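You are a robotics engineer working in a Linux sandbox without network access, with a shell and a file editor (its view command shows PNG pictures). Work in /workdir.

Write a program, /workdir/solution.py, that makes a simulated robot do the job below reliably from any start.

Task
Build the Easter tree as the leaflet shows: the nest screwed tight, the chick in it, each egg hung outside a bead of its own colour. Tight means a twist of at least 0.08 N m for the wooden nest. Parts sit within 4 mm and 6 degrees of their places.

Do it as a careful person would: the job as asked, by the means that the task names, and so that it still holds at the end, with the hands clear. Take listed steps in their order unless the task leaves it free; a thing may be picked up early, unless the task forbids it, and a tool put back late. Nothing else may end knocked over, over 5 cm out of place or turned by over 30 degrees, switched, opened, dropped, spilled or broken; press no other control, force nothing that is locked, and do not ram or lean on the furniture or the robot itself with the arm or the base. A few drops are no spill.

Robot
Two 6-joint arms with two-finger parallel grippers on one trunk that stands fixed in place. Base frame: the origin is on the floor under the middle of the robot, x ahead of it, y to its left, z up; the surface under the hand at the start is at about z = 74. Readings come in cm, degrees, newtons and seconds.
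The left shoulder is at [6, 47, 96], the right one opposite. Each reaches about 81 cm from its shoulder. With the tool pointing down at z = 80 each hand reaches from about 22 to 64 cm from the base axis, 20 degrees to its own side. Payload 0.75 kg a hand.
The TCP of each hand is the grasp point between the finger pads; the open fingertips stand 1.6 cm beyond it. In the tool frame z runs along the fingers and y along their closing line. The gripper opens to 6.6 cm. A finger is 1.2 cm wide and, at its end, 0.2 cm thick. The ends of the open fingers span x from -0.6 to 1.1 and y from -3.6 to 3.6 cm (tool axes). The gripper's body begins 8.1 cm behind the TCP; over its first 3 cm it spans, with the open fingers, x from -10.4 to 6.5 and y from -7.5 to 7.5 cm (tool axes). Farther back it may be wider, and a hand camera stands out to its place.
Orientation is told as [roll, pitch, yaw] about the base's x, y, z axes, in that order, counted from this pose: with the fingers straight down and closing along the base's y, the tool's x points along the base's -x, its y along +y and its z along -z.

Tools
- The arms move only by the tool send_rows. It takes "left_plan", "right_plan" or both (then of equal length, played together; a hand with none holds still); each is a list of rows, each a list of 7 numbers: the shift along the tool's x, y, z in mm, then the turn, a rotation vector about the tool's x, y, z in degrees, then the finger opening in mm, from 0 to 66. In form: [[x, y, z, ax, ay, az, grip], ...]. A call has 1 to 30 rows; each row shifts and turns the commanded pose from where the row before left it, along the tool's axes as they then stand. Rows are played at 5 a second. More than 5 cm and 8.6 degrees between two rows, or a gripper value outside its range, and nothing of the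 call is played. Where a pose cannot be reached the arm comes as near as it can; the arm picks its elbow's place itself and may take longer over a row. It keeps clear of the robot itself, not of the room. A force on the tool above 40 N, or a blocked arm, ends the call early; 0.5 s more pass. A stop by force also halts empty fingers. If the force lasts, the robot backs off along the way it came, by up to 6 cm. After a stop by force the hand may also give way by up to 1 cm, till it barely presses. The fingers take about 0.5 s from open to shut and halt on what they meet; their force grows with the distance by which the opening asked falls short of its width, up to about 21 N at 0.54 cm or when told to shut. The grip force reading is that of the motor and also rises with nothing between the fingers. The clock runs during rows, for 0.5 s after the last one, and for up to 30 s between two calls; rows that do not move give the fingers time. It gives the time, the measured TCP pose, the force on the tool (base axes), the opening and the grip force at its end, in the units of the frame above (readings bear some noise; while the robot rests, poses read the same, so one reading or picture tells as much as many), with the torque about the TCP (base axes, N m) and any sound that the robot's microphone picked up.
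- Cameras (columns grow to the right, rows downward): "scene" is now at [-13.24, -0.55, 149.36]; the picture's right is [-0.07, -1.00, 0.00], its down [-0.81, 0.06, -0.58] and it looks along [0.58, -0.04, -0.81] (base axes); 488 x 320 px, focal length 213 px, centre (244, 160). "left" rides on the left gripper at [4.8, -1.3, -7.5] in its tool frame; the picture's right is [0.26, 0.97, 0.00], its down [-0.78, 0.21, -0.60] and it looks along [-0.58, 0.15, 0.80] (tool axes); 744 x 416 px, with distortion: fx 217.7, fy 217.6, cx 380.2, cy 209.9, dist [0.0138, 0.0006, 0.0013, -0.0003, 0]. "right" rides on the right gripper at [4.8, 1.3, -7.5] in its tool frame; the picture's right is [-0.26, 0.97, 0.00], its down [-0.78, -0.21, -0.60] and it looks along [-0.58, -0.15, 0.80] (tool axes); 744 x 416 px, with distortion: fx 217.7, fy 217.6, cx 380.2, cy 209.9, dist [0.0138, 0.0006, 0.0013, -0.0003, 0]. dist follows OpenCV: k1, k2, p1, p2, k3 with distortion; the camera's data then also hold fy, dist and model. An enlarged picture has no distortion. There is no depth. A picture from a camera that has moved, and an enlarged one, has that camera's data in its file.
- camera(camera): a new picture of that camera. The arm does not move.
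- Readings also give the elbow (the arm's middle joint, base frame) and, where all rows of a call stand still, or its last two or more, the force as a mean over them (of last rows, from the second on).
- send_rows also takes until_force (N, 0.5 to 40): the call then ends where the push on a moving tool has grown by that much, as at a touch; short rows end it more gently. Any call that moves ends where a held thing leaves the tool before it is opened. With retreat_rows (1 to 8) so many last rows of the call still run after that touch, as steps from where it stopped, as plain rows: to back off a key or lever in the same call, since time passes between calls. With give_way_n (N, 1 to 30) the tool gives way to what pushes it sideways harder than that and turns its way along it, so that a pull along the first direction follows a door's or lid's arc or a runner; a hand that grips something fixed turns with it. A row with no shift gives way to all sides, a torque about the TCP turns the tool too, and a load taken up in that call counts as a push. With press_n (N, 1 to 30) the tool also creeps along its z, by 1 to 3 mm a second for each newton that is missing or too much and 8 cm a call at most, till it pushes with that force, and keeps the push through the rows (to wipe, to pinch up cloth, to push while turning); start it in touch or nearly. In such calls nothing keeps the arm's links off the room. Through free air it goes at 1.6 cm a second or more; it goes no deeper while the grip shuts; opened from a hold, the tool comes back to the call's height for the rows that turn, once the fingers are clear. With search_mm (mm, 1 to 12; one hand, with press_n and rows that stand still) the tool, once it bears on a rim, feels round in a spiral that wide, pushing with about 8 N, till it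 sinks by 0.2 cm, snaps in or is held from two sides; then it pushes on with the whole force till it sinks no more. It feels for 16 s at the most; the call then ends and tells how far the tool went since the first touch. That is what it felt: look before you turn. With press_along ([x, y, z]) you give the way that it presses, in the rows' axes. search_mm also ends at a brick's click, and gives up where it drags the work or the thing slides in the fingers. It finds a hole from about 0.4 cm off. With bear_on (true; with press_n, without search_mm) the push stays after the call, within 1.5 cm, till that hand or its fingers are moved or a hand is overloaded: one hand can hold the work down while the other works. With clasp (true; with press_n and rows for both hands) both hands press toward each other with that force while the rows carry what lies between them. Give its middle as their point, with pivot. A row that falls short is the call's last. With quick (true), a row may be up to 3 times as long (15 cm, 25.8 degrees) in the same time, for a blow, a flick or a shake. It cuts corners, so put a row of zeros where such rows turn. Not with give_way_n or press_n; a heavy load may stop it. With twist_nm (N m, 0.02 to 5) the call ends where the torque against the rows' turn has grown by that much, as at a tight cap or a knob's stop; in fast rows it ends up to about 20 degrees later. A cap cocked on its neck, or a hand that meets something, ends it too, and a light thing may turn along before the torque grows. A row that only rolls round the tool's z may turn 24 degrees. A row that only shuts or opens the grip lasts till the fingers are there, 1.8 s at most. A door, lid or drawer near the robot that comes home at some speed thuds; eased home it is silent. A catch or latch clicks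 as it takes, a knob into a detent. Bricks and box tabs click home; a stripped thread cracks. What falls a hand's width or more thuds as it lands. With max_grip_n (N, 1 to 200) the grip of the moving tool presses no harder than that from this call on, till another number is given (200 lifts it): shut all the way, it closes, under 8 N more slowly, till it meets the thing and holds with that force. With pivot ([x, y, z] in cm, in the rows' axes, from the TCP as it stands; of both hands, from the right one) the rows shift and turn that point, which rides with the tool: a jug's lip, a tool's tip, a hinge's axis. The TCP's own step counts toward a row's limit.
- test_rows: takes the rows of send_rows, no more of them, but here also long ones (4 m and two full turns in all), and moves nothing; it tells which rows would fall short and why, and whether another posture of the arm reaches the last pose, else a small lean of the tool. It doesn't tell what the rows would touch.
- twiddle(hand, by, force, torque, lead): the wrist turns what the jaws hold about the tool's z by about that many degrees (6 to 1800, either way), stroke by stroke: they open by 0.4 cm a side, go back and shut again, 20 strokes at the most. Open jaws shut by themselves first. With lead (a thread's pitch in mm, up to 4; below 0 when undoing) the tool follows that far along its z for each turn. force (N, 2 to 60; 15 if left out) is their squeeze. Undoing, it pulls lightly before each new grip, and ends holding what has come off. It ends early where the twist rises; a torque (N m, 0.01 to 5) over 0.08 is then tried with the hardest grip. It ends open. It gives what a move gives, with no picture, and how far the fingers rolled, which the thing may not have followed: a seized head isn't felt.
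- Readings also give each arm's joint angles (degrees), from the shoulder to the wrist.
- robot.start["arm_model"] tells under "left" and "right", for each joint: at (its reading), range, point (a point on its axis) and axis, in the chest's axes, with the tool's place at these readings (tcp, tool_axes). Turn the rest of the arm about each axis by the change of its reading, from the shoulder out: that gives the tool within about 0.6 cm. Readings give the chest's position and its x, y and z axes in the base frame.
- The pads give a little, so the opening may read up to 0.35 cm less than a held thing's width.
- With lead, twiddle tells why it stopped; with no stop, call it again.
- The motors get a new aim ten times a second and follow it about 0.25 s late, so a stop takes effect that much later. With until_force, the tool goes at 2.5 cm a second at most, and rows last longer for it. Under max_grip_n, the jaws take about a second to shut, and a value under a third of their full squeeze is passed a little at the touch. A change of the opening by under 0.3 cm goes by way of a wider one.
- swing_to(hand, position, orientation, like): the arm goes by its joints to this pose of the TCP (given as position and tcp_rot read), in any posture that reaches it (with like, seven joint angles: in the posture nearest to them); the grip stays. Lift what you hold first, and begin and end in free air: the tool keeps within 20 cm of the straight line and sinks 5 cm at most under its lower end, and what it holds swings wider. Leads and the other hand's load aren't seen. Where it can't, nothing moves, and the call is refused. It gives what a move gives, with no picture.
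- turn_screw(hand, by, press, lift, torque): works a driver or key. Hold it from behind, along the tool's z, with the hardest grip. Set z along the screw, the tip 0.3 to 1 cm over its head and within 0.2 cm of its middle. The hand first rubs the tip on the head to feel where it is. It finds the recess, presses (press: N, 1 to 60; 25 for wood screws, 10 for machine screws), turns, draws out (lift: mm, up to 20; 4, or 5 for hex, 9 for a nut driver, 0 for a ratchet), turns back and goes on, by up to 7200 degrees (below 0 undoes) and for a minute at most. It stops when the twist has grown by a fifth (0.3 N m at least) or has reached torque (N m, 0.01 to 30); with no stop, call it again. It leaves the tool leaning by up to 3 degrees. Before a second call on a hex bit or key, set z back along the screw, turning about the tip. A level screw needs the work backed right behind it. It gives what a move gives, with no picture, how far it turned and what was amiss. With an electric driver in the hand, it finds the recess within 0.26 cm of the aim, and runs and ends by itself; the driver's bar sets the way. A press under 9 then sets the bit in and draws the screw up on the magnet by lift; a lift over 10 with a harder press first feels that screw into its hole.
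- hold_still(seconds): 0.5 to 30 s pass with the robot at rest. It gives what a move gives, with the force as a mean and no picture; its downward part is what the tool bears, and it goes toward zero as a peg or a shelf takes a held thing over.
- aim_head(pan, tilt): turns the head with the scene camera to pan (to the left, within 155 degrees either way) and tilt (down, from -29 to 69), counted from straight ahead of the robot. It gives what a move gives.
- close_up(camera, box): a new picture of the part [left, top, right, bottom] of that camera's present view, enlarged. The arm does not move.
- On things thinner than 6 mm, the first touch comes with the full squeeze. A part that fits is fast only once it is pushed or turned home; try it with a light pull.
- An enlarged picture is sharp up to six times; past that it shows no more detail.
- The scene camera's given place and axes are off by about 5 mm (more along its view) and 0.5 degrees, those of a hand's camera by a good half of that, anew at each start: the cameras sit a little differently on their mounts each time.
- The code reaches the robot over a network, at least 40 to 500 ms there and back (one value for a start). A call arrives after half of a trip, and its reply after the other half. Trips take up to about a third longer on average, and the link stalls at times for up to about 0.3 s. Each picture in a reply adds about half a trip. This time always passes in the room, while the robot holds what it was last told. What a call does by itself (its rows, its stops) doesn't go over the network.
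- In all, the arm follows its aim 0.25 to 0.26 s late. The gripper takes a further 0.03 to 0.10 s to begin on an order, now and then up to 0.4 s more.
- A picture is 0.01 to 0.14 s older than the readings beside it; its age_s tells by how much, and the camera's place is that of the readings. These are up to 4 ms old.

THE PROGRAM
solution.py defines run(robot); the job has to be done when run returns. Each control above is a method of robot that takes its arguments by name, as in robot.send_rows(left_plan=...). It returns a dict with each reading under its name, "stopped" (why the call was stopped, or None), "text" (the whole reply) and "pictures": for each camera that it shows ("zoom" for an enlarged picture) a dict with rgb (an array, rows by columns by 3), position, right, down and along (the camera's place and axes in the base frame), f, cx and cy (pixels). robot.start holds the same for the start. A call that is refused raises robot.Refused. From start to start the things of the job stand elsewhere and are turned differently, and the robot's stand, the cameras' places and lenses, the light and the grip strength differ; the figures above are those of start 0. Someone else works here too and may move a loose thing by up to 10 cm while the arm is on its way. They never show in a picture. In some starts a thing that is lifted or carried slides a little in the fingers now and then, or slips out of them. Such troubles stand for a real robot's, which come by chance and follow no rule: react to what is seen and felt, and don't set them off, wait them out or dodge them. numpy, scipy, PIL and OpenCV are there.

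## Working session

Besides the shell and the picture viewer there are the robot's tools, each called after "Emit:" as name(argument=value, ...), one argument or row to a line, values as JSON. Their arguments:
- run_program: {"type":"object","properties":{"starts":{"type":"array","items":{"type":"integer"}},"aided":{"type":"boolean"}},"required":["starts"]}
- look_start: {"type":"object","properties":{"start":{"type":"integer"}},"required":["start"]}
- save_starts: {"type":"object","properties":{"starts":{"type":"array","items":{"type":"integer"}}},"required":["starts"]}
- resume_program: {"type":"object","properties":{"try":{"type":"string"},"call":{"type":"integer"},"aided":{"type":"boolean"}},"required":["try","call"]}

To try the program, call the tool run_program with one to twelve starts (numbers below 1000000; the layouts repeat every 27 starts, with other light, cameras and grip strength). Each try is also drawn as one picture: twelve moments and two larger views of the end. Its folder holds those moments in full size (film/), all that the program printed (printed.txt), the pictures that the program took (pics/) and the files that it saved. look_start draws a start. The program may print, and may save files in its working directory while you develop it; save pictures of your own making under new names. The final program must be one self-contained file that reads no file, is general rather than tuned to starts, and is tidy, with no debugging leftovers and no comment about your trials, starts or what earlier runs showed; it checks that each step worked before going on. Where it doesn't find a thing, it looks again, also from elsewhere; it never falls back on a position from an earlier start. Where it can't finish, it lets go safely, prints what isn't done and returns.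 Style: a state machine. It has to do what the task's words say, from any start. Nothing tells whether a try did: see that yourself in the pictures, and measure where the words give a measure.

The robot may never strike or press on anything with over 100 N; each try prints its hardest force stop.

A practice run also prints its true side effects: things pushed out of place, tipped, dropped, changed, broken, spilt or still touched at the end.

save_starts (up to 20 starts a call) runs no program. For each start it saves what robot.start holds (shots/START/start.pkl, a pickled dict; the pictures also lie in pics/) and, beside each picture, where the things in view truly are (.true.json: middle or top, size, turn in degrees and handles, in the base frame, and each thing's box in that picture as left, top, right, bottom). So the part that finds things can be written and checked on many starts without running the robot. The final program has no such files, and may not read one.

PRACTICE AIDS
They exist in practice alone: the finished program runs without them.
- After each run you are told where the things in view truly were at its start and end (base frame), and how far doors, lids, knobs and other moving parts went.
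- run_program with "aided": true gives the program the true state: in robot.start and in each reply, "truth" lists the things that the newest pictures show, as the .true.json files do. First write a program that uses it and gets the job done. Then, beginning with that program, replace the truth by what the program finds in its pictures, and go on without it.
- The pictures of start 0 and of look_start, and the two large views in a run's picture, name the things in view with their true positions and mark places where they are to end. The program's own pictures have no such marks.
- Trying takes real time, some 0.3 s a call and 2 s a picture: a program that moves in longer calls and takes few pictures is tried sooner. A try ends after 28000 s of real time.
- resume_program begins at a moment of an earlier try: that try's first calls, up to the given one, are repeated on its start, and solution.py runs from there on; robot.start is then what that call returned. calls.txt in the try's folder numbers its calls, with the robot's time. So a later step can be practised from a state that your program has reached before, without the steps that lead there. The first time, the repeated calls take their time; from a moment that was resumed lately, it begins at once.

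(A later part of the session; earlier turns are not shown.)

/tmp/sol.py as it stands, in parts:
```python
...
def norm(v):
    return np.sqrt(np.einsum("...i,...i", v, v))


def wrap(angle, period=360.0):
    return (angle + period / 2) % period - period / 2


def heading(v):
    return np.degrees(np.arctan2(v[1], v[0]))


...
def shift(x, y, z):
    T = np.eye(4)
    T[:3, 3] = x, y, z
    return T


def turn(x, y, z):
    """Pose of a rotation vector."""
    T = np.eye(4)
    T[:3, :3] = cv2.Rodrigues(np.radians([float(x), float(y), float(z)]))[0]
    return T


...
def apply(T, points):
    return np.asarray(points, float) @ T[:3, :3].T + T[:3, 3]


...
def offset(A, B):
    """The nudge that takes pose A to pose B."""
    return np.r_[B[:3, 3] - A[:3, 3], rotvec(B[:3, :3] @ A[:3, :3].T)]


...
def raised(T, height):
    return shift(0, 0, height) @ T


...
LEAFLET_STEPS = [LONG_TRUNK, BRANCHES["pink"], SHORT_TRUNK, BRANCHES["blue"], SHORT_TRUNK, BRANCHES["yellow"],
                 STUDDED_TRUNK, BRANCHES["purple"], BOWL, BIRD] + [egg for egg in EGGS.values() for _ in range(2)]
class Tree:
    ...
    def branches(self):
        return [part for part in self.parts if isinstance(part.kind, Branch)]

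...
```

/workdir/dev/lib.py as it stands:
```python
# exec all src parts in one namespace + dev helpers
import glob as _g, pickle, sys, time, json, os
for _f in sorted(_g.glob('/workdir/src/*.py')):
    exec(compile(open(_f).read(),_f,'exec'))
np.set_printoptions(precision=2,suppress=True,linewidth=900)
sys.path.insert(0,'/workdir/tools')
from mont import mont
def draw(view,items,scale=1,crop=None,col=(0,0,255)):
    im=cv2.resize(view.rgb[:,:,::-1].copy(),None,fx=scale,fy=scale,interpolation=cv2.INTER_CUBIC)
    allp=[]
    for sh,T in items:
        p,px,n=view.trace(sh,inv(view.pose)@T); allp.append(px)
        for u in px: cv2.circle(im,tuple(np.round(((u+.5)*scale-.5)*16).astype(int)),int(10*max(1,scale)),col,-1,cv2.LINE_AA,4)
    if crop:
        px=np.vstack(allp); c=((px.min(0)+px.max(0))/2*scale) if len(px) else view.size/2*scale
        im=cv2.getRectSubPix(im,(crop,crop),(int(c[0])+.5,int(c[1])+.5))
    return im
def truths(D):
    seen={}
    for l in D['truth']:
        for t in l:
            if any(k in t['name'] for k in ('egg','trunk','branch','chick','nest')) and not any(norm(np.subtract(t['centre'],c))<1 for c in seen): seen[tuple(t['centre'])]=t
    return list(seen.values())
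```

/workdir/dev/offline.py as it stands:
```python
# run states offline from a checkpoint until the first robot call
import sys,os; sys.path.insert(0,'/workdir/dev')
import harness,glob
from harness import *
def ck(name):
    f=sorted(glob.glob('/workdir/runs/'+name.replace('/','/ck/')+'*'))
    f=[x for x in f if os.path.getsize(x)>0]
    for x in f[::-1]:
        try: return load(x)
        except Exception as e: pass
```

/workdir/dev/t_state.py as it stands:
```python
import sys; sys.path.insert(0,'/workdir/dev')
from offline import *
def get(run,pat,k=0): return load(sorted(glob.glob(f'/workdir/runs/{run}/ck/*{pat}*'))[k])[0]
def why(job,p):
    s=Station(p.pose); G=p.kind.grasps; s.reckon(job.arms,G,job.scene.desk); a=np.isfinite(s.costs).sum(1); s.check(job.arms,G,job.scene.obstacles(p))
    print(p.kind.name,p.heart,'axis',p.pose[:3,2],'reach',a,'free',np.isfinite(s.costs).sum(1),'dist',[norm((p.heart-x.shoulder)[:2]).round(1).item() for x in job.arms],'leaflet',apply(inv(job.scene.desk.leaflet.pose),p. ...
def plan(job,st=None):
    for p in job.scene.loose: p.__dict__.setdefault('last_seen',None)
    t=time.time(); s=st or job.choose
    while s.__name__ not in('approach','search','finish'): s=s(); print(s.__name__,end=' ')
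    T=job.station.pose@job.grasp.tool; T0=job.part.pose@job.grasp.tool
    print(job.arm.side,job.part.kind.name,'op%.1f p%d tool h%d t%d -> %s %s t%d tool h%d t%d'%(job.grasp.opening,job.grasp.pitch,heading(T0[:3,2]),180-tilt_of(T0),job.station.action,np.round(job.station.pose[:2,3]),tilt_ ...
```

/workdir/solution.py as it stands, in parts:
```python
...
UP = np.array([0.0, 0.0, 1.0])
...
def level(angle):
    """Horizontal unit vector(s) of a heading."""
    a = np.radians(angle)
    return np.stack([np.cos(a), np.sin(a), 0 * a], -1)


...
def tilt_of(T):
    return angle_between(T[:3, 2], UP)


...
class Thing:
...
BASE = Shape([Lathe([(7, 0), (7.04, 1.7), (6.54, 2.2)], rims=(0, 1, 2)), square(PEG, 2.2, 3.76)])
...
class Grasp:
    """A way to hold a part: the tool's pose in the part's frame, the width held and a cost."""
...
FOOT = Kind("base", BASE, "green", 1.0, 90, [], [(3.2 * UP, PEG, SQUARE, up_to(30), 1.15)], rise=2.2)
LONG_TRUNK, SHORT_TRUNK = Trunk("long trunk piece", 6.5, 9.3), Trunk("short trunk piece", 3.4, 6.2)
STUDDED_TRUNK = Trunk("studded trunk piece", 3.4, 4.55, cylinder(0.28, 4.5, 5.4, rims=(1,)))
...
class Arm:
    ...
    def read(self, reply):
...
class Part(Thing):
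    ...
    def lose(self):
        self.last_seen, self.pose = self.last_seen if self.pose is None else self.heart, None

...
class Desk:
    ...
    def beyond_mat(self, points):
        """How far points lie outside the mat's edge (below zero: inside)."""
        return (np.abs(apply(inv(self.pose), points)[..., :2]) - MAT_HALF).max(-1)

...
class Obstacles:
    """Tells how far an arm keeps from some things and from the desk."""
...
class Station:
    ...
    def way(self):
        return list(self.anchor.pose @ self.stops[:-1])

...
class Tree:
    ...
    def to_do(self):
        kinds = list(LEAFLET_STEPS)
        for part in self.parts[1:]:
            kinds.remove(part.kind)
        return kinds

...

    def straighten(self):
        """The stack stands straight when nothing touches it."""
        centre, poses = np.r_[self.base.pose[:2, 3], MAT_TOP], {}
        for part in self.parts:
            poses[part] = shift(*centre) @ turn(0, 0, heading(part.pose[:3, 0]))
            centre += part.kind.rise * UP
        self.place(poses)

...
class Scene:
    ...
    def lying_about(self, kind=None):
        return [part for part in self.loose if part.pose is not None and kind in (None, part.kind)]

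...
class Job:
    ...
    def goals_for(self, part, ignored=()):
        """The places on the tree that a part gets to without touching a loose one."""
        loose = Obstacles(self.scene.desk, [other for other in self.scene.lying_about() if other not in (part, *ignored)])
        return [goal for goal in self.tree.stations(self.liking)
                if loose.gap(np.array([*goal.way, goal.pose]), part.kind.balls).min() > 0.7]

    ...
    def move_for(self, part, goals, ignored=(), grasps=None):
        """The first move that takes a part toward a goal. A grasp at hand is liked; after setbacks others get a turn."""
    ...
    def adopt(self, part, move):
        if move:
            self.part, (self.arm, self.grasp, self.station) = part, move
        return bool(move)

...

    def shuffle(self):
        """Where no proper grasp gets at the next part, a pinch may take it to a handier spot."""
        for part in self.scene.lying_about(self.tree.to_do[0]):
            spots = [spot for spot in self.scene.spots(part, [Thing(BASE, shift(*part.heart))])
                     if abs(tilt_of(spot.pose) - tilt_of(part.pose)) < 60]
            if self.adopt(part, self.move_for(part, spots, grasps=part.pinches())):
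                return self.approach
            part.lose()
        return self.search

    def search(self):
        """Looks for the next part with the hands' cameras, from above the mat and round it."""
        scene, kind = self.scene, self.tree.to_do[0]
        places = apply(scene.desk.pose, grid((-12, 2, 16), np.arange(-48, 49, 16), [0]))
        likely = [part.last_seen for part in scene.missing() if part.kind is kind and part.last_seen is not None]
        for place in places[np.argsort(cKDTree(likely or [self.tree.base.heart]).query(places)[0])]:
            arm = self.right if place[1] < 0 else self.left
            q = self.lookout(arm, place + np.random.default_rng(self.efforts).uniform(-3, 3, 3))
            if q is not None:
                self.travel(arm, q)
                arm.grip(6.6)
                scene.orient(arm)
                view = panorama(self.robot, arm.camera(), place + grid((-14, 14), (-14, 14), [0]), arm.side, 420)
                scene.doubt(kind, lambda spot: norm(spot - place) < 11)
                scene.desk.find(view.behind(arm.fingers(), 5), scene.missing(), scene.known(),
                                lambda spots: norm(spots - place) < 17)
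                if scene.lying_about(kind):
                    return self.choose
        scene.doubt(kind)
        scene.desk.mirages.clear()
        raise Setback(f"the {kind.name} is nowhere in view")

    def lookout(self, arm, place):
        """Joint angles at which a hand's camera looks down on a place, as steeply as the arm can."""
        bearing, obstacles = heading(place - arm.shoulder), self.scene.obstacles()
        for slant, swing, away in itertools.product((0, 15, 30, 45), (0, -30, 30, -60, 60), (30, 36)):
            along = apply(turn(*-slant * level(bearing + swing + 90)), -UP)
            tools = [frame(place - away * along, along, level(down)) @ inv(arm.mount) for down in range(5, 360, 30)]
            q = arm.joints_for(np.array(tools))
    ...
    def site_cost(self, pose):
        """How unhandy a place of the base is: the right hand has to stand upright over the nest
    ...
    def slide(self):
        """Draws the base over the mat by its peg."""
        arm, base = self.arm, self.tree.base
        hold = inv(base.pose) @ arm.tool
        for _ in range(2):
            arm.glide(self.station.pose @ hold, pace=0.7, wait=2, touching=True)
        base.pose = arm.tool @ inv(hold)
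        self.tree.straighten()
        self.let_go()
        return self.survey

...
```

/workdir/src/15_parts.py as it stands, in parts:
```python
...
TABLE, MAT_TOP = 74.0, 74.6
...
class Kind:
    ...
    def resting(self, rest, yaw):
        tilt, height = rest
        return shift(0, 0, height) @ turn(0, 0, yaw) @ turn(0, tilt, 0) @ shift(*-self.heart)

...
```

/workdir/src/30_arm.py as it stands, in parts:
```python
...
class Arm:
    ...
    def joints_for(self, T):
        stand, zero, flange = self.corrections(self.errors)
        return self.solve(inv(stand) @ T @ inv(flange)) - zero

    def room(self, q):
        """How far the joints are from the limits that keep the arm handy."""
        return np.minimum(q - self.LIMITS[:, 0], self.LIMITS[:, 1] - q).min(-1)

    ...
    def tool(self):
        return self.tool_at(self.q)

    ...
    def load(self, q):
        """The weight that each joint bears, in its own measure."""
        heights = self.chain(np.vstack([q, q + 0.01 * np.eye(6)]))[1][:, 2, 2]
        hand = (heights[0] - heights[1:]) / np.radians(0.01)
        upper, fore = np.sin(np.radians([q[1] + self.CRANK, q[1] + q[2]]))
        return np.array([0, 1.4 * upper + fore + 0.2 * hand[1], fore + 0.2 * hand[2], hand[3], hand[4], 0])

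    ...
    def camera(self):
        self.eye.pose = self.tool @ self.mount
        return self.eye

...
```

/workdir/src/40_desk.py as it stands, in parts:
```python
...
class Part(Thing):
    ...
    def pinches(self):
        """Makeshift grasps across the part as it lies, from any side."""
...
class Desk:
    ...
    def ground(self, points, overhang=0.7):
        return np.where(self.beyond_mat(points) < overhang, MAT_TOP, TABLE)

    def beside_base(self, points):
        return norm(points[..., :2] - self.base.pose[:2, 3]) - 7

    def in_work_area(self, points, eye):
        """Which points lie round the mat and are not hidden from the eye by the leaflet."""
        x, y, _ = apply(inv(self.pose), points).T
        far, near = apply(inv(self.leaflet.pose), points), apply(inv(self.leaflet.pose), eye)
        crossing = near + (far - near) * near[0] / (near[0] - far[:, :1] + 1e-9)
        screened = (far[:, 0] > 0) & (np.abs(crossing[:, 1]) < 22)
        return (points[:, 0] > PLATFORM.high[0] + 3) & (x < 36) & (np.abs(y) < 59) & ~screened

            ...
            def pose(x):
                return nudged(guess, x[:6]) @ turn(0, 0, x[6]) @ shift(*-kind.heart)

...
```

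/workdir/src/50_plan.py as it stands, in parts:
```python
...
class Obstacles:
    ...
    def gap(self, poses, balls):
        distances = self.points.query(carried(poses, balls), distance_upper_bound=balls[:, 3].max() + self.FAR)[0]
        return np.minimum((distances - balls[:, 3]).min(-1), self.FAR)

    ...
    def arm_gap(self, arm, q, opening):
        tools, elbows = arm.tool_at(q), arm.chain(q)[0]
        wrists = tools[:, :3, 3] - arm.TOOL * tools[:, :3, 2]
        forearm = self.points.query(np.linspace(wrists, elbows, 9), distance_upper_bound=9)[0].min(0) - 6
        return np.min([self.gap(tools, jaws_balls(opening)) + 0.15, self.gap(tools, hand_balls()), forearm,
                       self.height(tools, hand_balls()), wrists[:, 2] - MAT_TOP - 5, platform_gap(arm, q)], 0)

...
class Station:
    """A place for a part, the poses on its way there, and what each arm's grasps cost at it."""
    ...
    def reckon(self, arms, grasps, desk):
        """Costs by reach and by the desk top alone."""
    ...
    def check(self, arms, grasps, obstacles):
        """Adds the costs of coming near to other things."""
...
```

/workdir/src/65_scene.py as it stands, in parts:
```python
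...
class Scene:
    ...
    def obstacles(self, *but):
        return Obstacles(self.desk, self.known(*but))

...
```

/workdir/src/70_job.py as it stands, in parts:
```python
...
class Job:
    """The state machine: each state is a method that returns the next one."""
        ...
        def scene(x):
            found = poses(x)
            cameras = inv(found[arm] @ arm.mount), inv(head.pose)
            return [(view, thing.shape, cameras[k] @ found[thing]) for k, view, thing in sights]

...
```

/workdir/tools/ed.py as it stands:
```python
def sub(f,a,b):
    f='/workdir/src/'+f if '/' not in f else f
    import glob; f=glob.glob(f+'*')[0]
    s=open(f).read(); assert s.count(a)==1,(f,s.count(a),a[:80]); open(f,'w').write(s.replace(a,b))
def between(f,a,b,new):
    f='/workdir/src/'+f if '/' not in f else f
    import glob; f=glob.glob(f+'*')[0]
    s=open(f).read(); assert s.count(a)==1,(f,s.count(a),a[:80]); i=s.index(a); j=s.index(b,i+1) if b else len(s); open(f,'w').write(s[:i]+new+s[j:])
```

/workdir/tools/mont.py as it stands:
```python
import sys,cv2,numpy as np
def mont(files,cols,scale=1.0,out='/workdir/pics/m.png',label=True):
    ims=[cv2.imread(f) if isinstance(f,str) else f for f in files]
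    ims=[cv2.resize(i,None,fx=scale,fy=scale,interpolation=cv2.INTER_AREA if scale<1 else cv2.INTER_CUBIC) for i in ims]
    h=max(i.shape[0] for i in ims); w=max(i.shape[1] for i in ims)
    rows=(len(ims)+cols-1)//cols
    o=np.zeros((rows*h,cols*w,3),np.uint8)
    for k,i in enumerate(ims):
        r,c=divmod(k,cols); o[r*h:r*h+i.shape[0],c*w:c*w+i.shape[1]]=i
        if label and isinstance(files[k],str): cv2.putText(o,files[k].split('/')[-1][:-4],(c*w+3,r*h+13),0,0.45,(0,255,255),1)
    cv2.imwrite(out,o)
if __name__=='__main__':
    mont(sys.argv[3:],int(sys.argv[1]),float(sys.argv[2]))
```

View /workdir/runs/038_start149/film.png

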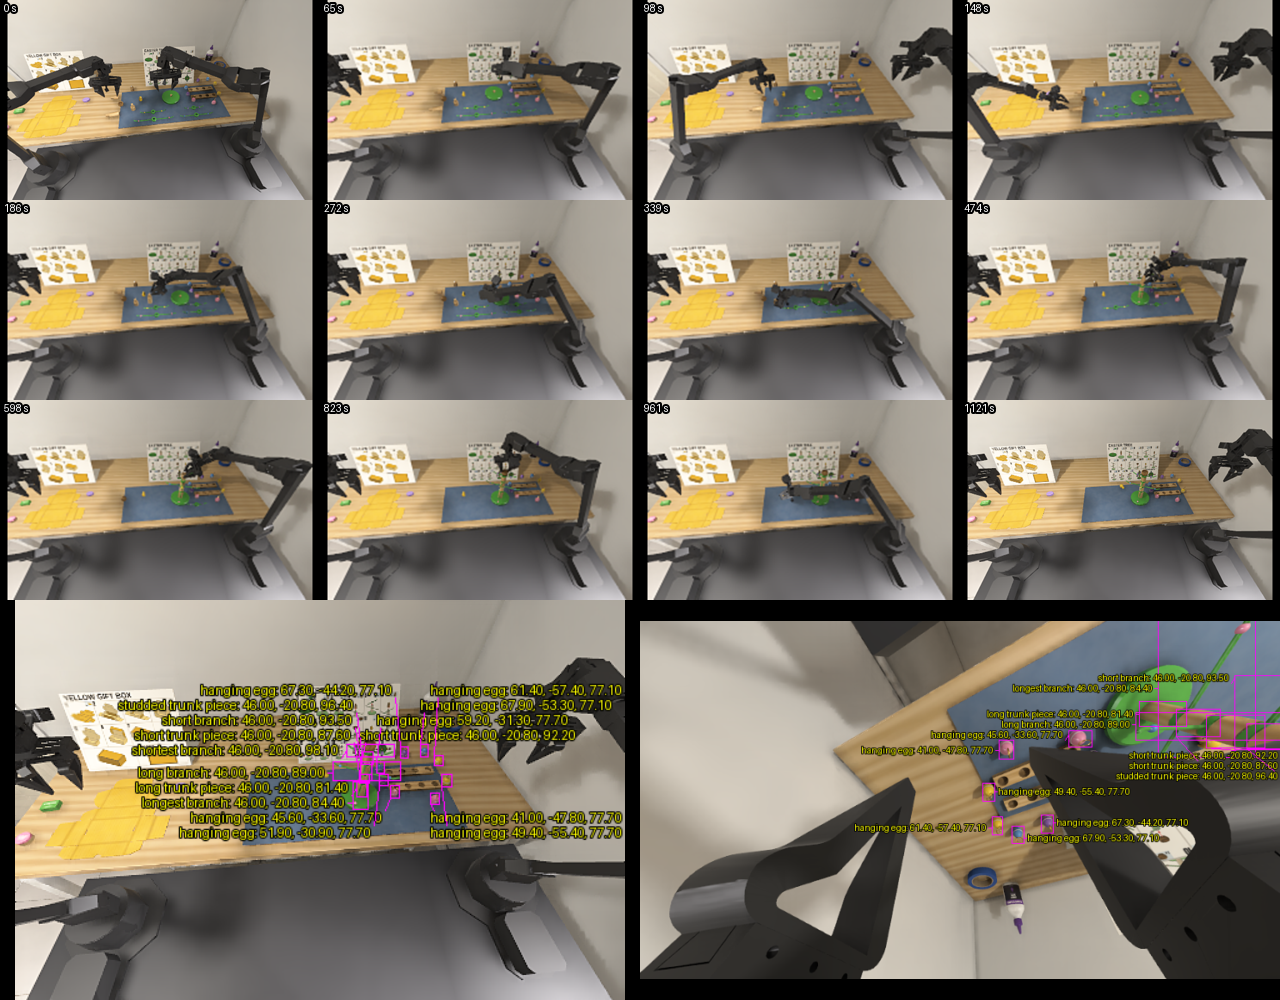

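```bash
cd /workdir && python3 tools/mont.py 2 0.9 runs/038_start149/pics/873_zoom.png runs/038_start149/pics/874_zoom.png; cat runs/038_start149/pics/873_zoom.json | head -c 600; ls runs/038_start149 runs/038_start149/film; cat dev/t_sim.py | head -70
```

```text
{"position": [53.37, -7.35, 109.62], "right": [0.0719, -0.9842, -0.1622], "down": [-0.9772, -0.0368, -0.2092], "along": [0.1998, 0.1736, -0.9643], "f": 220.9, "cx": 377.8, "cy": 211.0, "age_s": 0.034}runs/038_start149:
calls.txt
film
film.png
pics
printed.txt
solution.py

runs/038_start149/film:
00_0s.png
01_65s.png
02_98s.png
03_148s.png
04_186s.png
05_272s.png
06_339s.png
07_474s.png
08_598s.png
09_823s.png
10_961s.png
11_1121s.png
# ideal execution of the state machine from first-survey checkpoints, with random troubles: finds planning dead ends
import sys; sys.path.insert(0,'/workdir/dev')
from offline import *
import re, multiprocessing as mp
def first_ck(layout):
    for d in sorted(glob.glob('/workdir/runs/0*_start*'))[::-1]:
        n,s=re.findall(r'(\d+)_start(\d+)',d)[0]
        f=sorted(glob.glob(d+'/ck/0*_choose'))
        if int(s)%27==layout and int(n)>=29 and f: return f[0]
OUT=[]
def fake():
    lib.log=lambda *a:None; lib.print=lambda *a:OUT.append('!! '+' '.join(map(str,a)))
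    def follow(s,path,*a,**k): s.q=np.array(path[-1]); s.aim=s.q
    Arm.follow=follow; Arm.relax=lambda s:None
    def grip(s,o,*a,**k): s.opening=o; s.width=o if o else W.job.grasp.width-.1
    Arm.grip=grip
    def roll(s,to,*a,**k): s.q=np.r_[s.q[:5],to]; s.aim=s.q; s.twist=1; return dict(stopped='x')
    Arm.roll=roll
    Scene.orient=lambda *a,**k:True; Scene.look_at_tree=lambda *a:None
    def survey(s):
        for p in s.loose: p.pose=W.true[p]
    Scene.survey=survey
    def locate(s,arm,part,*a,**k):
        p=Part(part.kind,W.true.get(part,part.pose)); p.support=float(norm(p.heart-part.heart)<2); return p
    Scene.locate=locate
    def weigh(s,*a):
        if s.arm.width<.5 and s.held is not None: raise Setback('slipped out')
        if s.held is not None: s.part.pose=s.arm.tool@s.held
        return 1.0
    Job.weigh_up=weigh; Job.gauge=weigh
class W: pass
def free_pose(job,part,about,far,rng,tumble):
    d=job.scene.desk; k=part.kind
    others=[Thing(p.shape,W.true[p]) for p in job.scene.loose if p is not part and W.true.get(p) is not None]+job.tree.parts
    ob=Obstacles(d,others)
    for _ in range(300):
        pt=np.r_[about[:2]+rng.uniform(2,far)*level(rng.uniform(0,360))[:2],0]; pt[2]=d.ground(pt)
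        if tumble: T=shift(*pt)@k.resting(k.rests[rng.integers(len(k.rests)) if k is BOWL else -1],rng.uniform(0,360))@turn(0,0,rng.uniform(0,360))
        else: T=shift(*(pt-np.r_[about[:2],d.ground(about)]))@W.true[part]; T=raised(T,pt[2]-apply(T,k.shape.skin)[:,2].min())
        if ob.gap(T[None],k.balls)[0]>.1 and d.in_work_area(pt[None],job.scene.head.pose[:3,3])[0] and d.beyond_mat(pt)<4: return T
    return W.true[part]
def sim(a):
    layout,seed=a; rng=np.random.default_rng(seed*100+layout); OUT.clear(); t0=time.process_time()
    job=load(first_ck(layout))[0]; W.job=job
    class R: Refused=KeyError; hold_still=staticmethod(lambda **k:0)
    job.robot=R
    for k,v in NEW.items(): job.__dict__.setdefault(k,copy.copy(v))
    for p in job.scene.loose: p.__dict__.setdefault('last_seen',None)
    W.true={p:p.pose for p in job.scene.loose}
    for p in job.scene.loose:
        if p.pose is None: p.pose=W.true[p]=free_pose(job,p,job.scene.desk.pose[:3,3],30,rng,True)
    st=job.choose; n=0; end='?'; stuck=[]; worst=0
    while st:
        name=st.__name__
        if name=='search' and len(stuck)<3:
            job.robot=None; dump((job,name),f'/workdir/data/dead_{layout}_{seed}_{len(stuck)}.pkl'); job.robot=R
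            p=job.scene.missing()[0]; p.pose=W.true[p]; stuck.append('%s %s t%d'%(p.kind.name,p.heart[:2].round(),tilt_of(p.pose)))
            job.robot=None; job.scene.survey(); dump((job,name),f'/workdir/data/dead_{layout}_{seed}_{len(stuck)-1}.pkl'); job.robot=R
            W.true[p]=free_pose(job,p,job.scene.desk.pose[:3,3],25,rng,True); st=job.survey; continue
        if name in('search','finish') or n>60:
            end='ok' if not job.tree.to_do else 'DEAD %s %s'%(name,job.tree.to_do[0].name)
            if job.tree.to_do:
                job.scene.survey(); job.robot=None; dump((job,name),f'/workdir/data/dead_{layout}_{seed}.pkl')
            break
        if name=='approach':
            n+=1; OUT.append('%s %s %s t%d %s> %s %s t%d'%(job.arm.side,job.part.kind.name,job.part.heart[:2].round(),tilt_of(job.part.pose),'' if job.grasp.firm else 'PINCH',job.station.action,job.station.pose[:2,3].round(),tilt_of(job.station.pose)))
            if seed and job.part in W.true and rng.random()<.04:
                W.true[job.part]=free_pose(job,job.part,job.part.heart,10,rng,False); OUT.append('  (moved)')
        if name in('seat','screw','nestle','hang','set_down','carry') and 0<seed<10 and rng.random()<.025:
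            W.true[job.part]=free_pose(job,job.part,job.arm.tool[:3,3],14,rng,True); job.arm.width=0; OUT.append('  (dropped)')
```

View /workdir/pics/m.png

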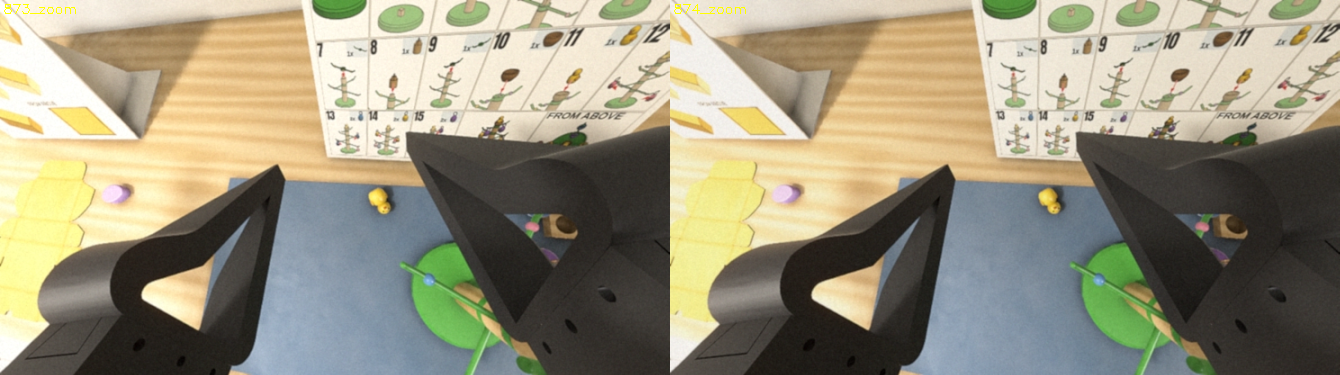

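```bash
cd /workdir && grep -h "!! .*\(slipped out\|held thing\)" runs/03[0-7]_*/log.txt | wc -l; grep -A3 "!! .*\(slipped out\|held thing\)" runs/03[0-7]_*/log.txt | grep find | cut -c1-120; cat > dev/t_zone.py <<'E'
# map of where a dropped part can be picked up: t_zone.py RUN ckpattern k
import sys; sys.path.insert(0,'/workdir/dev')
from t_state import *
def state(run,name):
    L=[l for l in open(f'/workdir/runs/{run}/log.txt') if 'APPROACH' in l and name in l and 'set_down' not in l][0]
    return get(run,'%04d*approach'%int(L.split()[0]))
def zone(j,step=4):
    p=j.part; d=j.scene.desk; rng=np.random.default_rng(0); ob=j.scene.obstacles(p); c=j.tree.base.pose[:3,3]; tot={}
    for x in np.arange(66,24,-step):
        row=''
        for y in np.arange(14,-52,-step):
            pt=np.array([x,y,0.]); pt[2]=d.ground(pt)+2.2*(d.beside_base(pt)<-.5)
            p.pose=shift(*pt)@p.kind.resting(p.kind.rests[-1],rng.uniform(0,360))@turn(0,0,rng.uniform(0,360))
            if ob.gap(raised(p.pose,.5)[None],p.kind.balls)[0]<0 or not d.in_work_area(pt[None],j.scene.head.pose[:3,3])[0]: ch=' '
            else:
                ch='X'
                for c_,G in (('.',p.kind.grasps),('p',None)):
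                    G=G or p.pinches(); s=Station(p.pose); s.reckon(j.arms,G,d); s.check(j.arms,G,ob)
                    if np.isfinite(s.costs).any(): ch=c_; break
            row+=ch+('o' if d.beside_base(pt)<0 else ' '); tot[ch]=tot.get(ch,0)+1
        print(x,row)
    print(c[:2].round(),tot)
if __name__=='__main__':
    for a in sys.argv[1:]: zone(state(*a.split(':')))
E
time python3 dev/t_zone.py 036_start122:chick 037_start135:"purple egg" 037_start139:"studded"
```

```text
0
66 p p p X X X X X   X X   . p     p 
62 . . p p X X X X X X p p p . . . p 
58 p p p . p X X X X X p             
54 . . p . p p X X X   p             
50 . . . . p p X   XoXo              
46 . . . . . . p po o opop           
42 . . . . . . p  o o o oX   . .     
38 . . . . . . . p     p . . . .     
34 . p . p . . . . p p . . p . . . . 
30 . . . . . . . . p . . . . . . . . 
26 . . . . p . . p . . . . p . p . . 
[ 45. -20.] {'p': 39, 'X': 25, ' ': 43, '.': 80}
66 . . p X                       . . 
62 . . .                   .     . . 
58 . . . . X X X X X . . . .   . . . 
54 . . . . . p X X   . .             
50 . . . . . . X     . .             
46 . . . . . X   Xo o  .             
42 . . . . . . Xo o o.o              
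38 . . . . . .    oXo  . . . . . . . 
34 . . . . . . .     . . . . . . . . 
30 . . . . . . . p . . . . . . . . . 
26 . . . . . . . X . . . . . . . . . 
[ 42. -16.] {'.': 109, 'p': 3, 'X': 14, ' ': 61}
66 p p p X                           
62 . . . p                       .   
58 . p . . X X X X X X X . . . . . . 
54 . . . . p p X X X     .           
50 . . . . . p p   XoXopo  .         
46 . . . . . . p   Xo o o  .         
42 . . . . . . .   .o oXo  .         
38 .   . . . . . .       . . . . . . 
34       . . . . . . . .             
30 .   . . . . . . . . . . . . . .   
26 . . . . . . . . . . . . . . . . . 
[ 46. -22.] {'p': 11, 'X': 15, ' ': 68, '.': 93}
real	0m21.397s
user	0m21.190s
sys	0m0.247s
```

```bash
cd /workdir; awk '$2>945 && $2<1000' runs/038_start149/calls.txt | tr '\n' ';' | sed 's/ s / /g'; echo; python3 - <<'E'
import glob,json
for f in sorted(glob.glob('/workdir/runs/038_start149/pics/7[2-4]*.json')):
    d=json.load(open(f)); 
    if d['position'][2]<140: print(f[-13:-10],d['position'],d['f'])
E
```

```text
679 945.8 send_rows;680 945.8 close_up;681 947.8 send_rows;682 948.6 send_rows;683 950.0 send_rows;684 951.8 send_rows;685 951.9 close_up;686 952.0 close_up;687 958.0 send_rows;688 958.0 close_up;689 958.2 close_up;690 961.3 send_rows;691 961.3 close_up;692 961.5 close_up;693 963.2 send_rows;694 963.2 close_up;695 964.9 send_rows;696 966.0 send_rows;697 967.2 send_rows;698 968.2 send_rows;699 969.0 send_rows;700 970.6 send_rows;701 970.6 close_up;702 973.3 send_rows;703 974.8 send_rows;704 979.0 send_rows;705 979.0 close_up;706 979.1 close_up;707 979.3 close_up;708 979.4 close_up;709 979.6 close_up;710 979.7 close_up;711 979.9 close_up;712 989.9 send_rows;713 991.2 send_rows;714 993.1 send_rows;715 993.1 close_up;716 993.4 close_up;717 993.5 close_up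;718 997.3 send_rows;719 998.0 send_rows;720 998.1 close_up;721 998.4 close_up;722 998.5 close_up;723 998.6 close_up;
732 [41.5, -17.8, 115.03] 784.9
735 [39.28, 0.12, 85.14] 220.9
736 [39.28, 0.12, 85.14] 688.9
739 [38.37, 0.86, 84.84] 220.9
740 [38.32, 0.89, 84.84] 703.8
742 [41.06, 2.42, 81.74] 541.9
749 [42.52, 3.3, 84.29] 455.2
```

```bash
cd /workdir && python3 tools/mont.py 2 0.9 runs/038_start149/pics/742_zoom.png runs/038_start149/pics/749_zoom.png; cat > /tmp/n.py <<'E'
import sys; sys.path.insert(0,'/workdir/dev')
from t_state import *
rows=[]
for r in sorted(glob.glob('/workdir/runs/03[4567]_start*')):
    cks=sorted(glob.glob(r+'/ck/*'))
    on=False; ns=[]
    for l in open(r+'/log.txt'):
        if 'APPROACH' in l: on=' chick at' in l
        if on and ' CARRY' in l: ns.append(int(l.split()[0]))
    for i,c in enumerate(cks):
        if c.endswith('carry') and int(c.split('/')[-1][:4]) in ns:
            j=load(c)[0]; j2=load(cks[i+1])[0]
            if j2.held is None: continue
            b=apply(j2.held,j.grasp.point)
            rows.append((j.arm.width,r[-3:],j.grasp.width,'az',int(round(wrap(heading(j.grasp.tool[:3,1])-90,180))),j.grasp.pitch,b[::2].round(2),round(norm(offset(j.held,j2.held)[3:]))))
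rows.sort(key=lambda x:x[0]); print(len(rows))
for x in rows:
    if x[-1]>7 or x[-2][1]<.55 or x[-2][1]>1.15 or abs(x[-2][0]-.32)>.27 or abs(x[0]+.15-x[2])>.12: print(*x)
E
python3 /tmp/n.py
```

```text
81
1.83 140 2.06 az 30 -45 [0.36 0.86] 8
1.84 141 2.06 az 15 -30 [0.28 1.2 ] 2
1.87 145 2.06 az -30 15 [0.04 1.12] 2
1.89 t60 2.06 az 0 -30 [0.43 1.26] 1
2.34 t15 3.0 az 75 -45 [0.26 0.65] 9
2.48 t15 3.0 az 75 25 [0.13 0.53] 9
2.48 t15 3.0 az 75 25 [0.62 0.88] 22
2.48 t96 3.0 az 74 -45 [0.25 0.87] 5
2.52 t15 3.0 az 75 25 [0.54 0.86] 25
2.52 t15 3.0 az 75 25 [0.45 0.9 ] 22
2.52 t15 3.0 az 75 25 [0.62 0.85] 24
2.55 t15 3.0 az 75 25 [0.57 0.77] 23
2.55 t15 3.0 az 75 25 [0.13 0.96] 2
2.55 t15 3.0 az 75 25 [-0.07  0.93] 9
2.55 t15 3.0 az 75 25 [0.52 0.94] 19
2.55 t15 3.0 az 75 25 [0.39 1.05] 10
2.55 t15 3.0 az 75 25 [0.14 1.01] 4
2.59 t15 3.0 az 75 25 [0.11 0.88] 4
2.59 t15 3.0 az 75 25 [0.16 1.11] 3
2.62 rt8 3.0 az -70 0 [0.25 0.68] 4
```

View /workdir/pics/m.png

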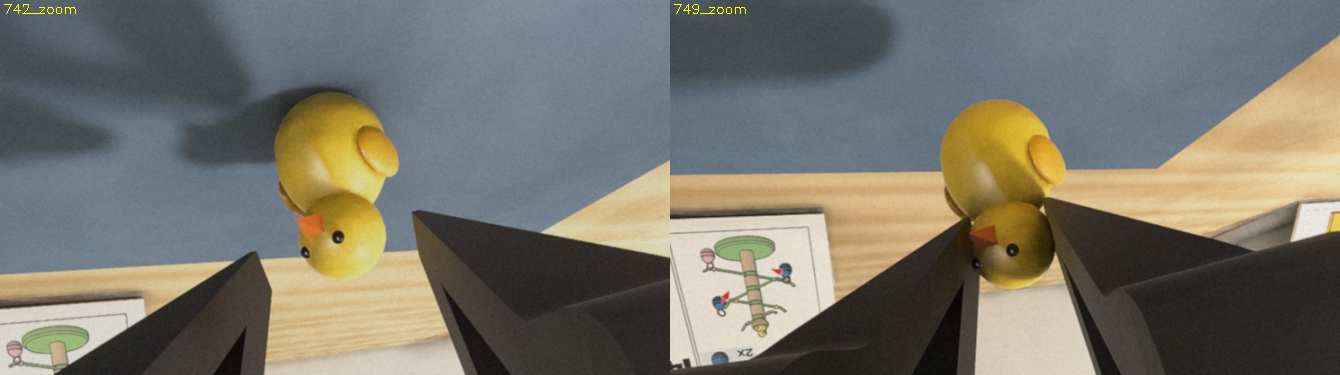

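```bash
cd /workdir && cp solution.py bak/solution_r038.py
python3 - <<'E'
import sys; sys.path.insert(0,'tools')
from ed import *
between('70','    def shuffle(self):','    def search(self):','''    def shuffle(self):
        """Where no proper grasp gets at the next part, a pinch may take it to a handier spot.
        Failing that, and once a second look has found it in the same place, the tree has to give way."""
        for part in self.scene.lying_about(self.tree.to_do[0]):
            sure = part.last_seen is not None and norm(part.heart - part.last_seen) < 1
            if self.adopt(part, self.pinch_for(part)) or sure and self.adopt(self.tree.base, self.tree_aside(part)):
                return self.approach
            part.lose()
        return self.search

    def pinch_for(self, part):
        spots = [spot for spot in self.scene.spots(part, [Thing(BASE, shift(*part.heart))])
                 if abs(tilt_of(spot.pose) - tilt_of(part.pose)) < 60]
        return self.move_for(part, spots, grasps=part.pinches())

    def tree_aside(self, part):
        """A move that draws the tree by the foot of its trunk to where it lets a hand get at a part."""
        scene, tree, desk = self.scene, self.tree, self.scene.desk
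        here, loose = Station(tree.base.pose, [tree.base.pose]), Obstacles(desk, scene.lying_about())
        grasps = TRUNK_FOOT_GRASPS if tree.parts[1:] else FOOT.grasps
        here.reckon(self.arms, grasps, desk)
        here.check(self.arms, grasps, scene.obstacles(tree.parts[:2][-1]))
        grasps = [grasp for grasp, cost in zip(grasps, here.costs.min(0)) if cost < 4]
        skin = np.pad(np.vstack([apply(one.pose, one.shape.skin[::5]) for one in tree.parts]), ((0, 0), (0, 1)))
        steps = [far * level(way) for far in (7, 10, 13, 16) for way in range(0, 360, 20)] if grasps else []
        for step in sorted(steps, key=lambda step: norm(step) + self.site_cost(shift(*step) @ tree.base.pose)):
            site = shift(*step) @ tree.base.pose
            track = np.array([shift(*share * step) for share in np.linspace(0.1, 1, 10)])
            if self.site_cost(site) < 8 and desk.beyond_mat(site[:3, 3]) < -7.5 and loose.gap(track, skin).min() > 0.7:
                tree.move(shift(*step))
                freed = self.move_for(part, self.goals_for(part)) or self.pinch_for(part)
                tree.move(shift(*-step))
                move = freed and self.move_for(tree.base, [Station(site, [site], action="slide")], tree.parts, grasps)
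                if move:
                    return move
        return None

''')
sub('70','''        """Draws the base over the mat by its peg."""''','''        """Draws the base over the mat, with what is on it."""''')
sub('70','''        base.pose = arm.tool @ inv(hold)
''','''        self.tree.move(arm.tool @ inv(base.pose @ hold))
''')
sub('60','''    def straighten(self):''','''    def move(self, change):
        for part in self.parts:
            part.pose = change @ part.pose

    def straighten(self):''')
sub('15','''LONG_TRUNK, SHORT_TRUNK =''','''TRUNK_FOOT_GRASPS = [Grasp(4.2 * UP, 3.2, azimuth, pitch, 0.8) for azimuth in range(0, 360, 10)
                     for pitch in (-75, -65, -55, -45, 45, 55, 65, 75)]
LONG_TRUNK, SHORT_TRUNK =''')
E
tools/lint
python3 - <<'E'
s=open('/workdir/dev/t_zone.py').read()
s=s.replace("            row+=ch","""            if ch=='X' and os.environ.get('ASIDE'):
                t=time.time(); m=j.tree_aside(p); tot['time']=max(tot.get('time',0),round(time.time()-t))
                if m: ch='t'; tot.setdefault('sites',set()).add((*m[2].pose[:2,3].round().tolist(),m[1].pitch))
            row+=ch""")
open('/workdir/dev/t_zone.py','w').write(s)
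E
time ASIDE=1 python3 dev/t_zone.py 036_start122:chick 037_start135:"purple egg" 037_start139:"studded" | grep -v "^[23]"
```

```text
66 p p p X X X X X   X X   . p     p 
62 . . p p X X X X X X p p p . . . p 
58 p p p . p X X X X X p             
54 . . p . p p X X X   p             
50 . . . . p p X   XoXo              
46 . . . . . . p po o opop           
42 . . . . . . p  o o o oX   . .     
[ 45. -20.] {'p': 39, 'time': 0, 'X': 25, ' ': 43, '.': 80}
66 . . p X                       . . 
62 . . .                   .     . . 
58 . . . . X X X X X . . . .   . . . 
54 . . . . . p X X   . .             
50 . . . . . . X     . .             
46 . . . . . X   Xo o  .             
42 . . . . . . Xo o o.o              
[ 42. -16.] {'.': 109, 'p': 3, 'time': 0, 'X': 14, ' ': 61}
66 p p p X                           
62 . . . p                       .   
58 . p . . t t t t t t t . . . . . . 
54 . . . . p p t t t     .           
50 . . . . . p p   XoXopo  .         
46 . . . . . . p   Xo o o  .         
42 . . . . . . .   .o oXo  .         
[ 46. -22.] {'p': 11, 'time': 2, 'X': 5, ' ': 68, '.': 93, 'sites': {(39.0, -24.0, -65), (42.0, -28.0, -65), (39.0, -20.0, -65)}, 't': 10}
real	0m32.920s
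user	0m32.914s
sys	0m0.190s
```

```bash
cd /workdir && cat > /tmp/n.py <<'E'
import sys; sys.path.insert(0,'/workdir/dev')
from t_zone import *
for a in ('036_start122:chick','037_start135:purple egg','037_start135:chick','037_start139:chick','037_start139:purple egg','037_start141:chick'):
    j=state(*a.split(':')); t=j.tree; arm=j.right; ob=j.scene.obstacles(t.parts[1]); ob2=Obstacles(j.scene.desk,[p for p in t.parts if p is not t.parts[1]])
    res=[]
    for z in (3.6,4.2,5,6):
        G=[Grasp(z*UP,3.2,az,p,0.9) for az in range(0,360,5) for p in range(-90,91,5) if abs(p)>30]
        T=t.base.pose@np.array([g.tool for g in G]); ok=(arm.room(arm.joints_for(T))>0)
        ok2=ok&(arm.room(arm.joints_for(T@shift(0,0,-7)))>0)
        gap=np.min([ob2.arm_gap(arm,arm.joints_for(T@shift(0,0,-b)),4.4) for b in (0,3)],0)
        k=np.where(ok2,gap,-9).argmax(); res.append((z,int(ok2.sum()),gap[k].round(2).item(),G[k].pitch,round(heading(T[k][:3,2])),ob.arm_gap(arm,arm.joints_for(T[k:k+1]),4.4).round(2).item()))
    print(a,round(heading(t.branches[0].pose[:3,0])),round(heading(t.base.pose[:3,3]-arm.shoulder)),res)
E
python3 /tmp/n.py
```

```text
036_start122:chick 161 35 [(3.6, 709, 0.38, -65, 104, -0.05), (4.2, 717, 0.54, -65, 99, 0.28), (5, 727, 0.49, -70, 99, -0.1), (6, 745, 0.31, -75, 94, -0.53)]
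037_start135:purple egg 166 41 [(3.6, 711, -1.14, -75, 119, -1.14), (4.2, 722, -1.26, -75, 119, -1.26), (5, 732, -0.82, -80, 119, -0.82), (6, 742, -0.58, -85, 119, -0.58)]
037_start135:chick 166 41 [(3.6, 716, 0.3, -65, 109, 0.3), (4.2, 724, 0.54, -65, 104, 0.54), (5, 732, 0.43, -70, 104, 0.43), (6, 747, 0.3, -75, 99, 0.3)]
037_start139:chick 81 32 [(3.6, 719, 0.23, -65, -39, 0.23), (4.2, 723, 0.42, -65, -39, 0.43), (5, 735, 0.42, -70, -39, 0.42), (6, 752, 0.45, -80, -39, 0.45)]
037_start139:purple egg 81 32 [(3.6, 717, -1.09, -75, -54, -1.09), (4.2, 720, -1.13, -75, -54, -1.13), (5, 732, -0.97, -80, -54, -0.97), (6, 746, -0.9, -80, -54, -0.9)]
037_start141:chick 158 32 [(3.6, 700, 0.39, -65, 101, -1.62), (4.2, 710, 0.56, -65, 96, -1.13), (5, 720, 0.5, -70, 96, -1.08), (6, 737, 0.45, -80, 96, -1.14)]
```

```bash
cd /workdir && python3 - <<'E'
import sys; sys.path.insert(0,'tools')
from ed import *
between('15','TRUNK_FOOT_GRASPS =','LONG_TRUNK, SHORT_TRUNK =','''TRUNK_FOOT_GRASPS = [Grasp(4.3 * UP, 3.2, azimuth, side * pitch, 0.9) for azimuth in range(0, 360, 5)
                     for side in (1, -1) for pitch in (55, 62, 66, 70, 75)]
''')
sub('70','if cost < 4]','if cost < 5.5]')
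E
ASIDE=1 python3 dev/t_zone.py 036_start122:chick 037_start135:chick 037_start139:"pink egg" | grep "^\["; cat dev/stub.py; grep -n "aim_head\|pan=" src/*
```

```text
[ 45. -20.] {'p': 39, 'time': 0, 'X': 25, ' ': 43, '.': 80}
[ 42. -16.] {'p': 40, 'time': 148, 'X': 9, ' ': 62, '.': 66, 'sites': {(33.0, -12.0, -66), (37.0, -11.0, -66), (37.0, -20.0, -66), (32.0, -8.0, -66), (32.0, -16.0, -66)}, 't': 10}
[ 46. -22.] {'.': 115, 'p': 3, 'time': 6, 'X': 5, ' ': 54, 'sites': {(42.0, -28.0, -66), (45.0, -29.0, -66), (41.0, -27.0, -66), (39.0, -22.0, -66), (39.0, -11.0, -66)}, 't': 10}
import os; os.environ['OMP_NUM_THREADS']='1'
import sys; sys.path.insert(0,'/workdir/dev')
import harness
harness.DUMP=True
def run(robot): harness.run(robot,until=lambda job,s: job.setbacks>=6 or job.efforts>14 or harness.P.t>2300)
src/65_scene.py:9:        robot.aim_head(pan=-5, tilt=52)
```

```bash
cd /workdir && tools/bk aside_trunk && python3 - <<'E'
import sys; sys.path.insert(0,'tools')
from ed import *
between('70','    def tree_aside(self, part):','    def search(self):','''    def tree_aside(self, part):
        """A move that pushes the base by its rim, with shut fingers, to where the tree lets a hand get at a part."""
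        scene, tree, desk, foot = self.scene, self.tree, self.scene.desk, self.tree.base.pose
        loose, holds = Obstacles(desk, scene.lying_about()), part.kind.grasps + part.pinches()
        skin = np.pad(np.vstack([apply(one.pose, one.shape.skin[::5]) for one in tree.parts]), ((0, 0), (0, 1)))
        steps = [apply(foot, far * level(way)) - foot[:3, 3] for far in range(6, 22, 3) for way in range(0, 360, 10)]
        for step in sorted(steps, key=lambda step: norm(step) + self.site_cost(shift(*step) @ foot)):
            site, way = shift(*step) @ foot, heading(step) - heading(foot[:3, 0])
            track = np.array([shift(*share * step) for share in np.linspace(0.1, 1, 10)])
            if desk.beyond_mat(site[:3, 3]) > -7.5 or loose.gap(track, skin).min() < 0.7:
                continue
            pushes = self.usable(tree.base, [Grasp(UP - 7.7 * level(way), 0, way + 90 + skew, -pitch, 1.6, abs(skew) / 15)
                                             for skew in up_to(45) for pitch in (30, 40, 50, 60)])
            tree.move(shift(*step))
            pushes = pushes and self.usable(part, holds) and self.usable(tree.base, pushes)
            freed = pushes and (self.move_for(part, self.goals_for(part)) or self.pinch_for(part))
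            tree.move(shift(*-step))
            if freed:
                return self.move_for(tree.base, [Station(site, action="slide")], tree.parts, pushes)
        return None

    def usable(self, part, grasps):
        """Those of some grasps with which an arm gets at a part, well clear of other things."""
        here = Station(part.pose)
        here.reckon(self.arms, grasps, self.scene.desk)
        here.check(self.arms, grasps, self.scene.obstacles(part))
        return [grasp for grasp, cost in zip(grasps, here.costs.min(0)) if cost - grasp.cost / 2 < 4]

''')
between('15','TRUNK_FOOT_GRASPS =','LONG_TRUNK, SHORT_TRUNK =','')
s=open('/workdir/dev/t_zone.py').read()
s=s.replace("m[1].pitch))","m[0].side[0],m[1].pitch,m[1].cost*15,round(j.site_cost(m[2].pose))))")
open('/workdir/dev/t_zone.py','w').write(s)
E
tools/lint; ASIDE=1 python3 dev/t_zone.py 036_start122:chick 037_start135:"purple egg" 037_start139:"yellow egg" | grep "^\[\|^5[48]\|^62"
```

```text
62 . . p p X t t t t t p p p . . . p 
58 p p p . p t t t t t p             
54 . . p . p p t t t   p             
[ 45. -20.] {'p': 39, 'time': 25, 'X': 8, 'sites': {(39.0, -6.0, 'r', -30, 15.0, 27), (38.0, -3.0, 'r', -30, 15.0, 29), (41.0, -12.0, 'r', -30, 15.0, 8), (40.0, -9.0, 'r', -30, 15.0, 26)}, 't': 17, ' ': 43, '.': 80}
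62 . . .                   .     . . 
58 . . . . t t t t t . . . .   . . . 
54 . . . . . p t t   . .             
[ 42. -16.] {'.': 109, 'p': 3, 'time': 4, 'X': 4, ' ': 61, 'sites': {(46.0, -21.0, 'r', -50, 0.0, 3), (38.0, -11.0, 'r', -40, 15.0, 1), (33.0, -8.0, 'r', -50, 45.0, 3), (35.0, -10.0, 'r', -50, 45.0, 2)}, 't': 10}
62 . . . p                   . . . . 
58 . . . . t t t t t t . . . . . .   
54 . . . . . . t t t     . .         
[ 46. -22.] {'.': 118, 'p': 3, 'time': 3, 'X': 5, ' ': 48, 'sites': {(35.0, -17.0, 'r', -50, 45.0, 2), (47.0, -28.0, 'r', -50, 45.0, 1), (40.0, -20.0, 'r', -50, 45.0, 0), (32.0, -16.0, 'r', -50, 45.0, 3), (38.0, -18.0, 'r', -50, 45.0, 1), (37.0, -14.0, 'r', -40, 15.0, 2)}, 't': 13}
```

```bash
cd /workdir && python3 - <<'E'
import sys; sys.path.insert(0,'tools')
from ed import *
between('70','    def shuffle(self):','    def pinch_for(','''    def shuffle(self):
        """Where no proper grasp gets at the next part, a pinch may take it to a handier spot.
        Once neither that nor new looks have helped, the tree has to give way."""
        for part in self.scene.lying_about(self.tree.to_do[0]):
            pinch = self.pinch_for(part)
            push = self.efforts > 5 and self.tree_aside(part, pinch_will_do=not pinch)
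            if self.adopt(self.tree.base, push) or self.adopt(part, pinch):
                return self.approach
            part.lose()
        return self.search

''')
sub('70','def tree_aside(self, part):','def tree_aside(self, part, pinch_will_do):')
sub('70','self.goals_for(part)) or self.pinch_for(part))','self.goals_for(part)) or pinch_will_do and self.pinch_for(part))')
sub('70','"""Draws the base over the mat, with what is on it."""','"""Slides the base over the mat, with what is on it."""')
E
tools/lint
cat > solution.py <<'E'
import os; os.environ['OMP_NUM_THREADS']='1'
import sys; sys.path.insert(0,'/workdir/dev')
import harness, lib
from lib import *
harness.DUMP=True
prep=Job.prepare
def prepare(job):
    nxt=prep(job); t=job.tree
    t.base.pose=shift(46.0,-20.8,MAT_TOP)@turn(0,0,-23)
    for kind,yaw in zip(LEAFLET_STEPS[:9],(-23,-24,-23,65,-22,-23,-20,69,0)):
        p=next(p for p in job.scene.loose if p.kind is kind); job.scene.loose.remove(p); p.pose=turn(0,0,yaw); t.parts.append(p)
    t.straighten()
    return nxt
Job.prepare=prepare
def run(robot):
    import pickle
    if 'arm_model' not in robot.start:
        robot.start['arm_model']=pickle.load(open('/workdir/shots/14/start.pkl','rb'))['arm_model']
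    robot.start['pictures']={s:robot.camera(camera=s)['pictures'][s] for s in('left','right')}
    harness.run(robot,until=lambda job,s: job.setbacks>=6 or job.efforts>16)
E
grep -n "yaw\|45" src/15_parts.py | head -5; grep -n "def square" -A4 src/10_shapes.py
```

```text
45:              Rod((2, 0, -8.8), (4.6, 0, -8.2), 1.0), Rod((5.4, -1.45, -8), (5.4, 1.45, -8), 1.15)], step=0.4)
47:SURROUNDINGS = Shape([Box((-20, -61, -1), (45, -60, 50)), Box((44, -61, -1), (45, 60, 50)),
48:                      Box((36, -60, -1), (45, -35, 16)), Box((-16, 56, -1), (14, 75, 2)),
79:    def resting(self, rest, yaw):
81:        return shift(0, 0, height) @ turn(0, 0, yaw) @ turn(0, tilt, 0) @ shift(*-self.heart)
36:def square(width, bottom, top):
37-    return Box((-width / 2, -width / 2, bottom), (width / 2, width / 2, top))
38-
39-
40-class Wedge:
```

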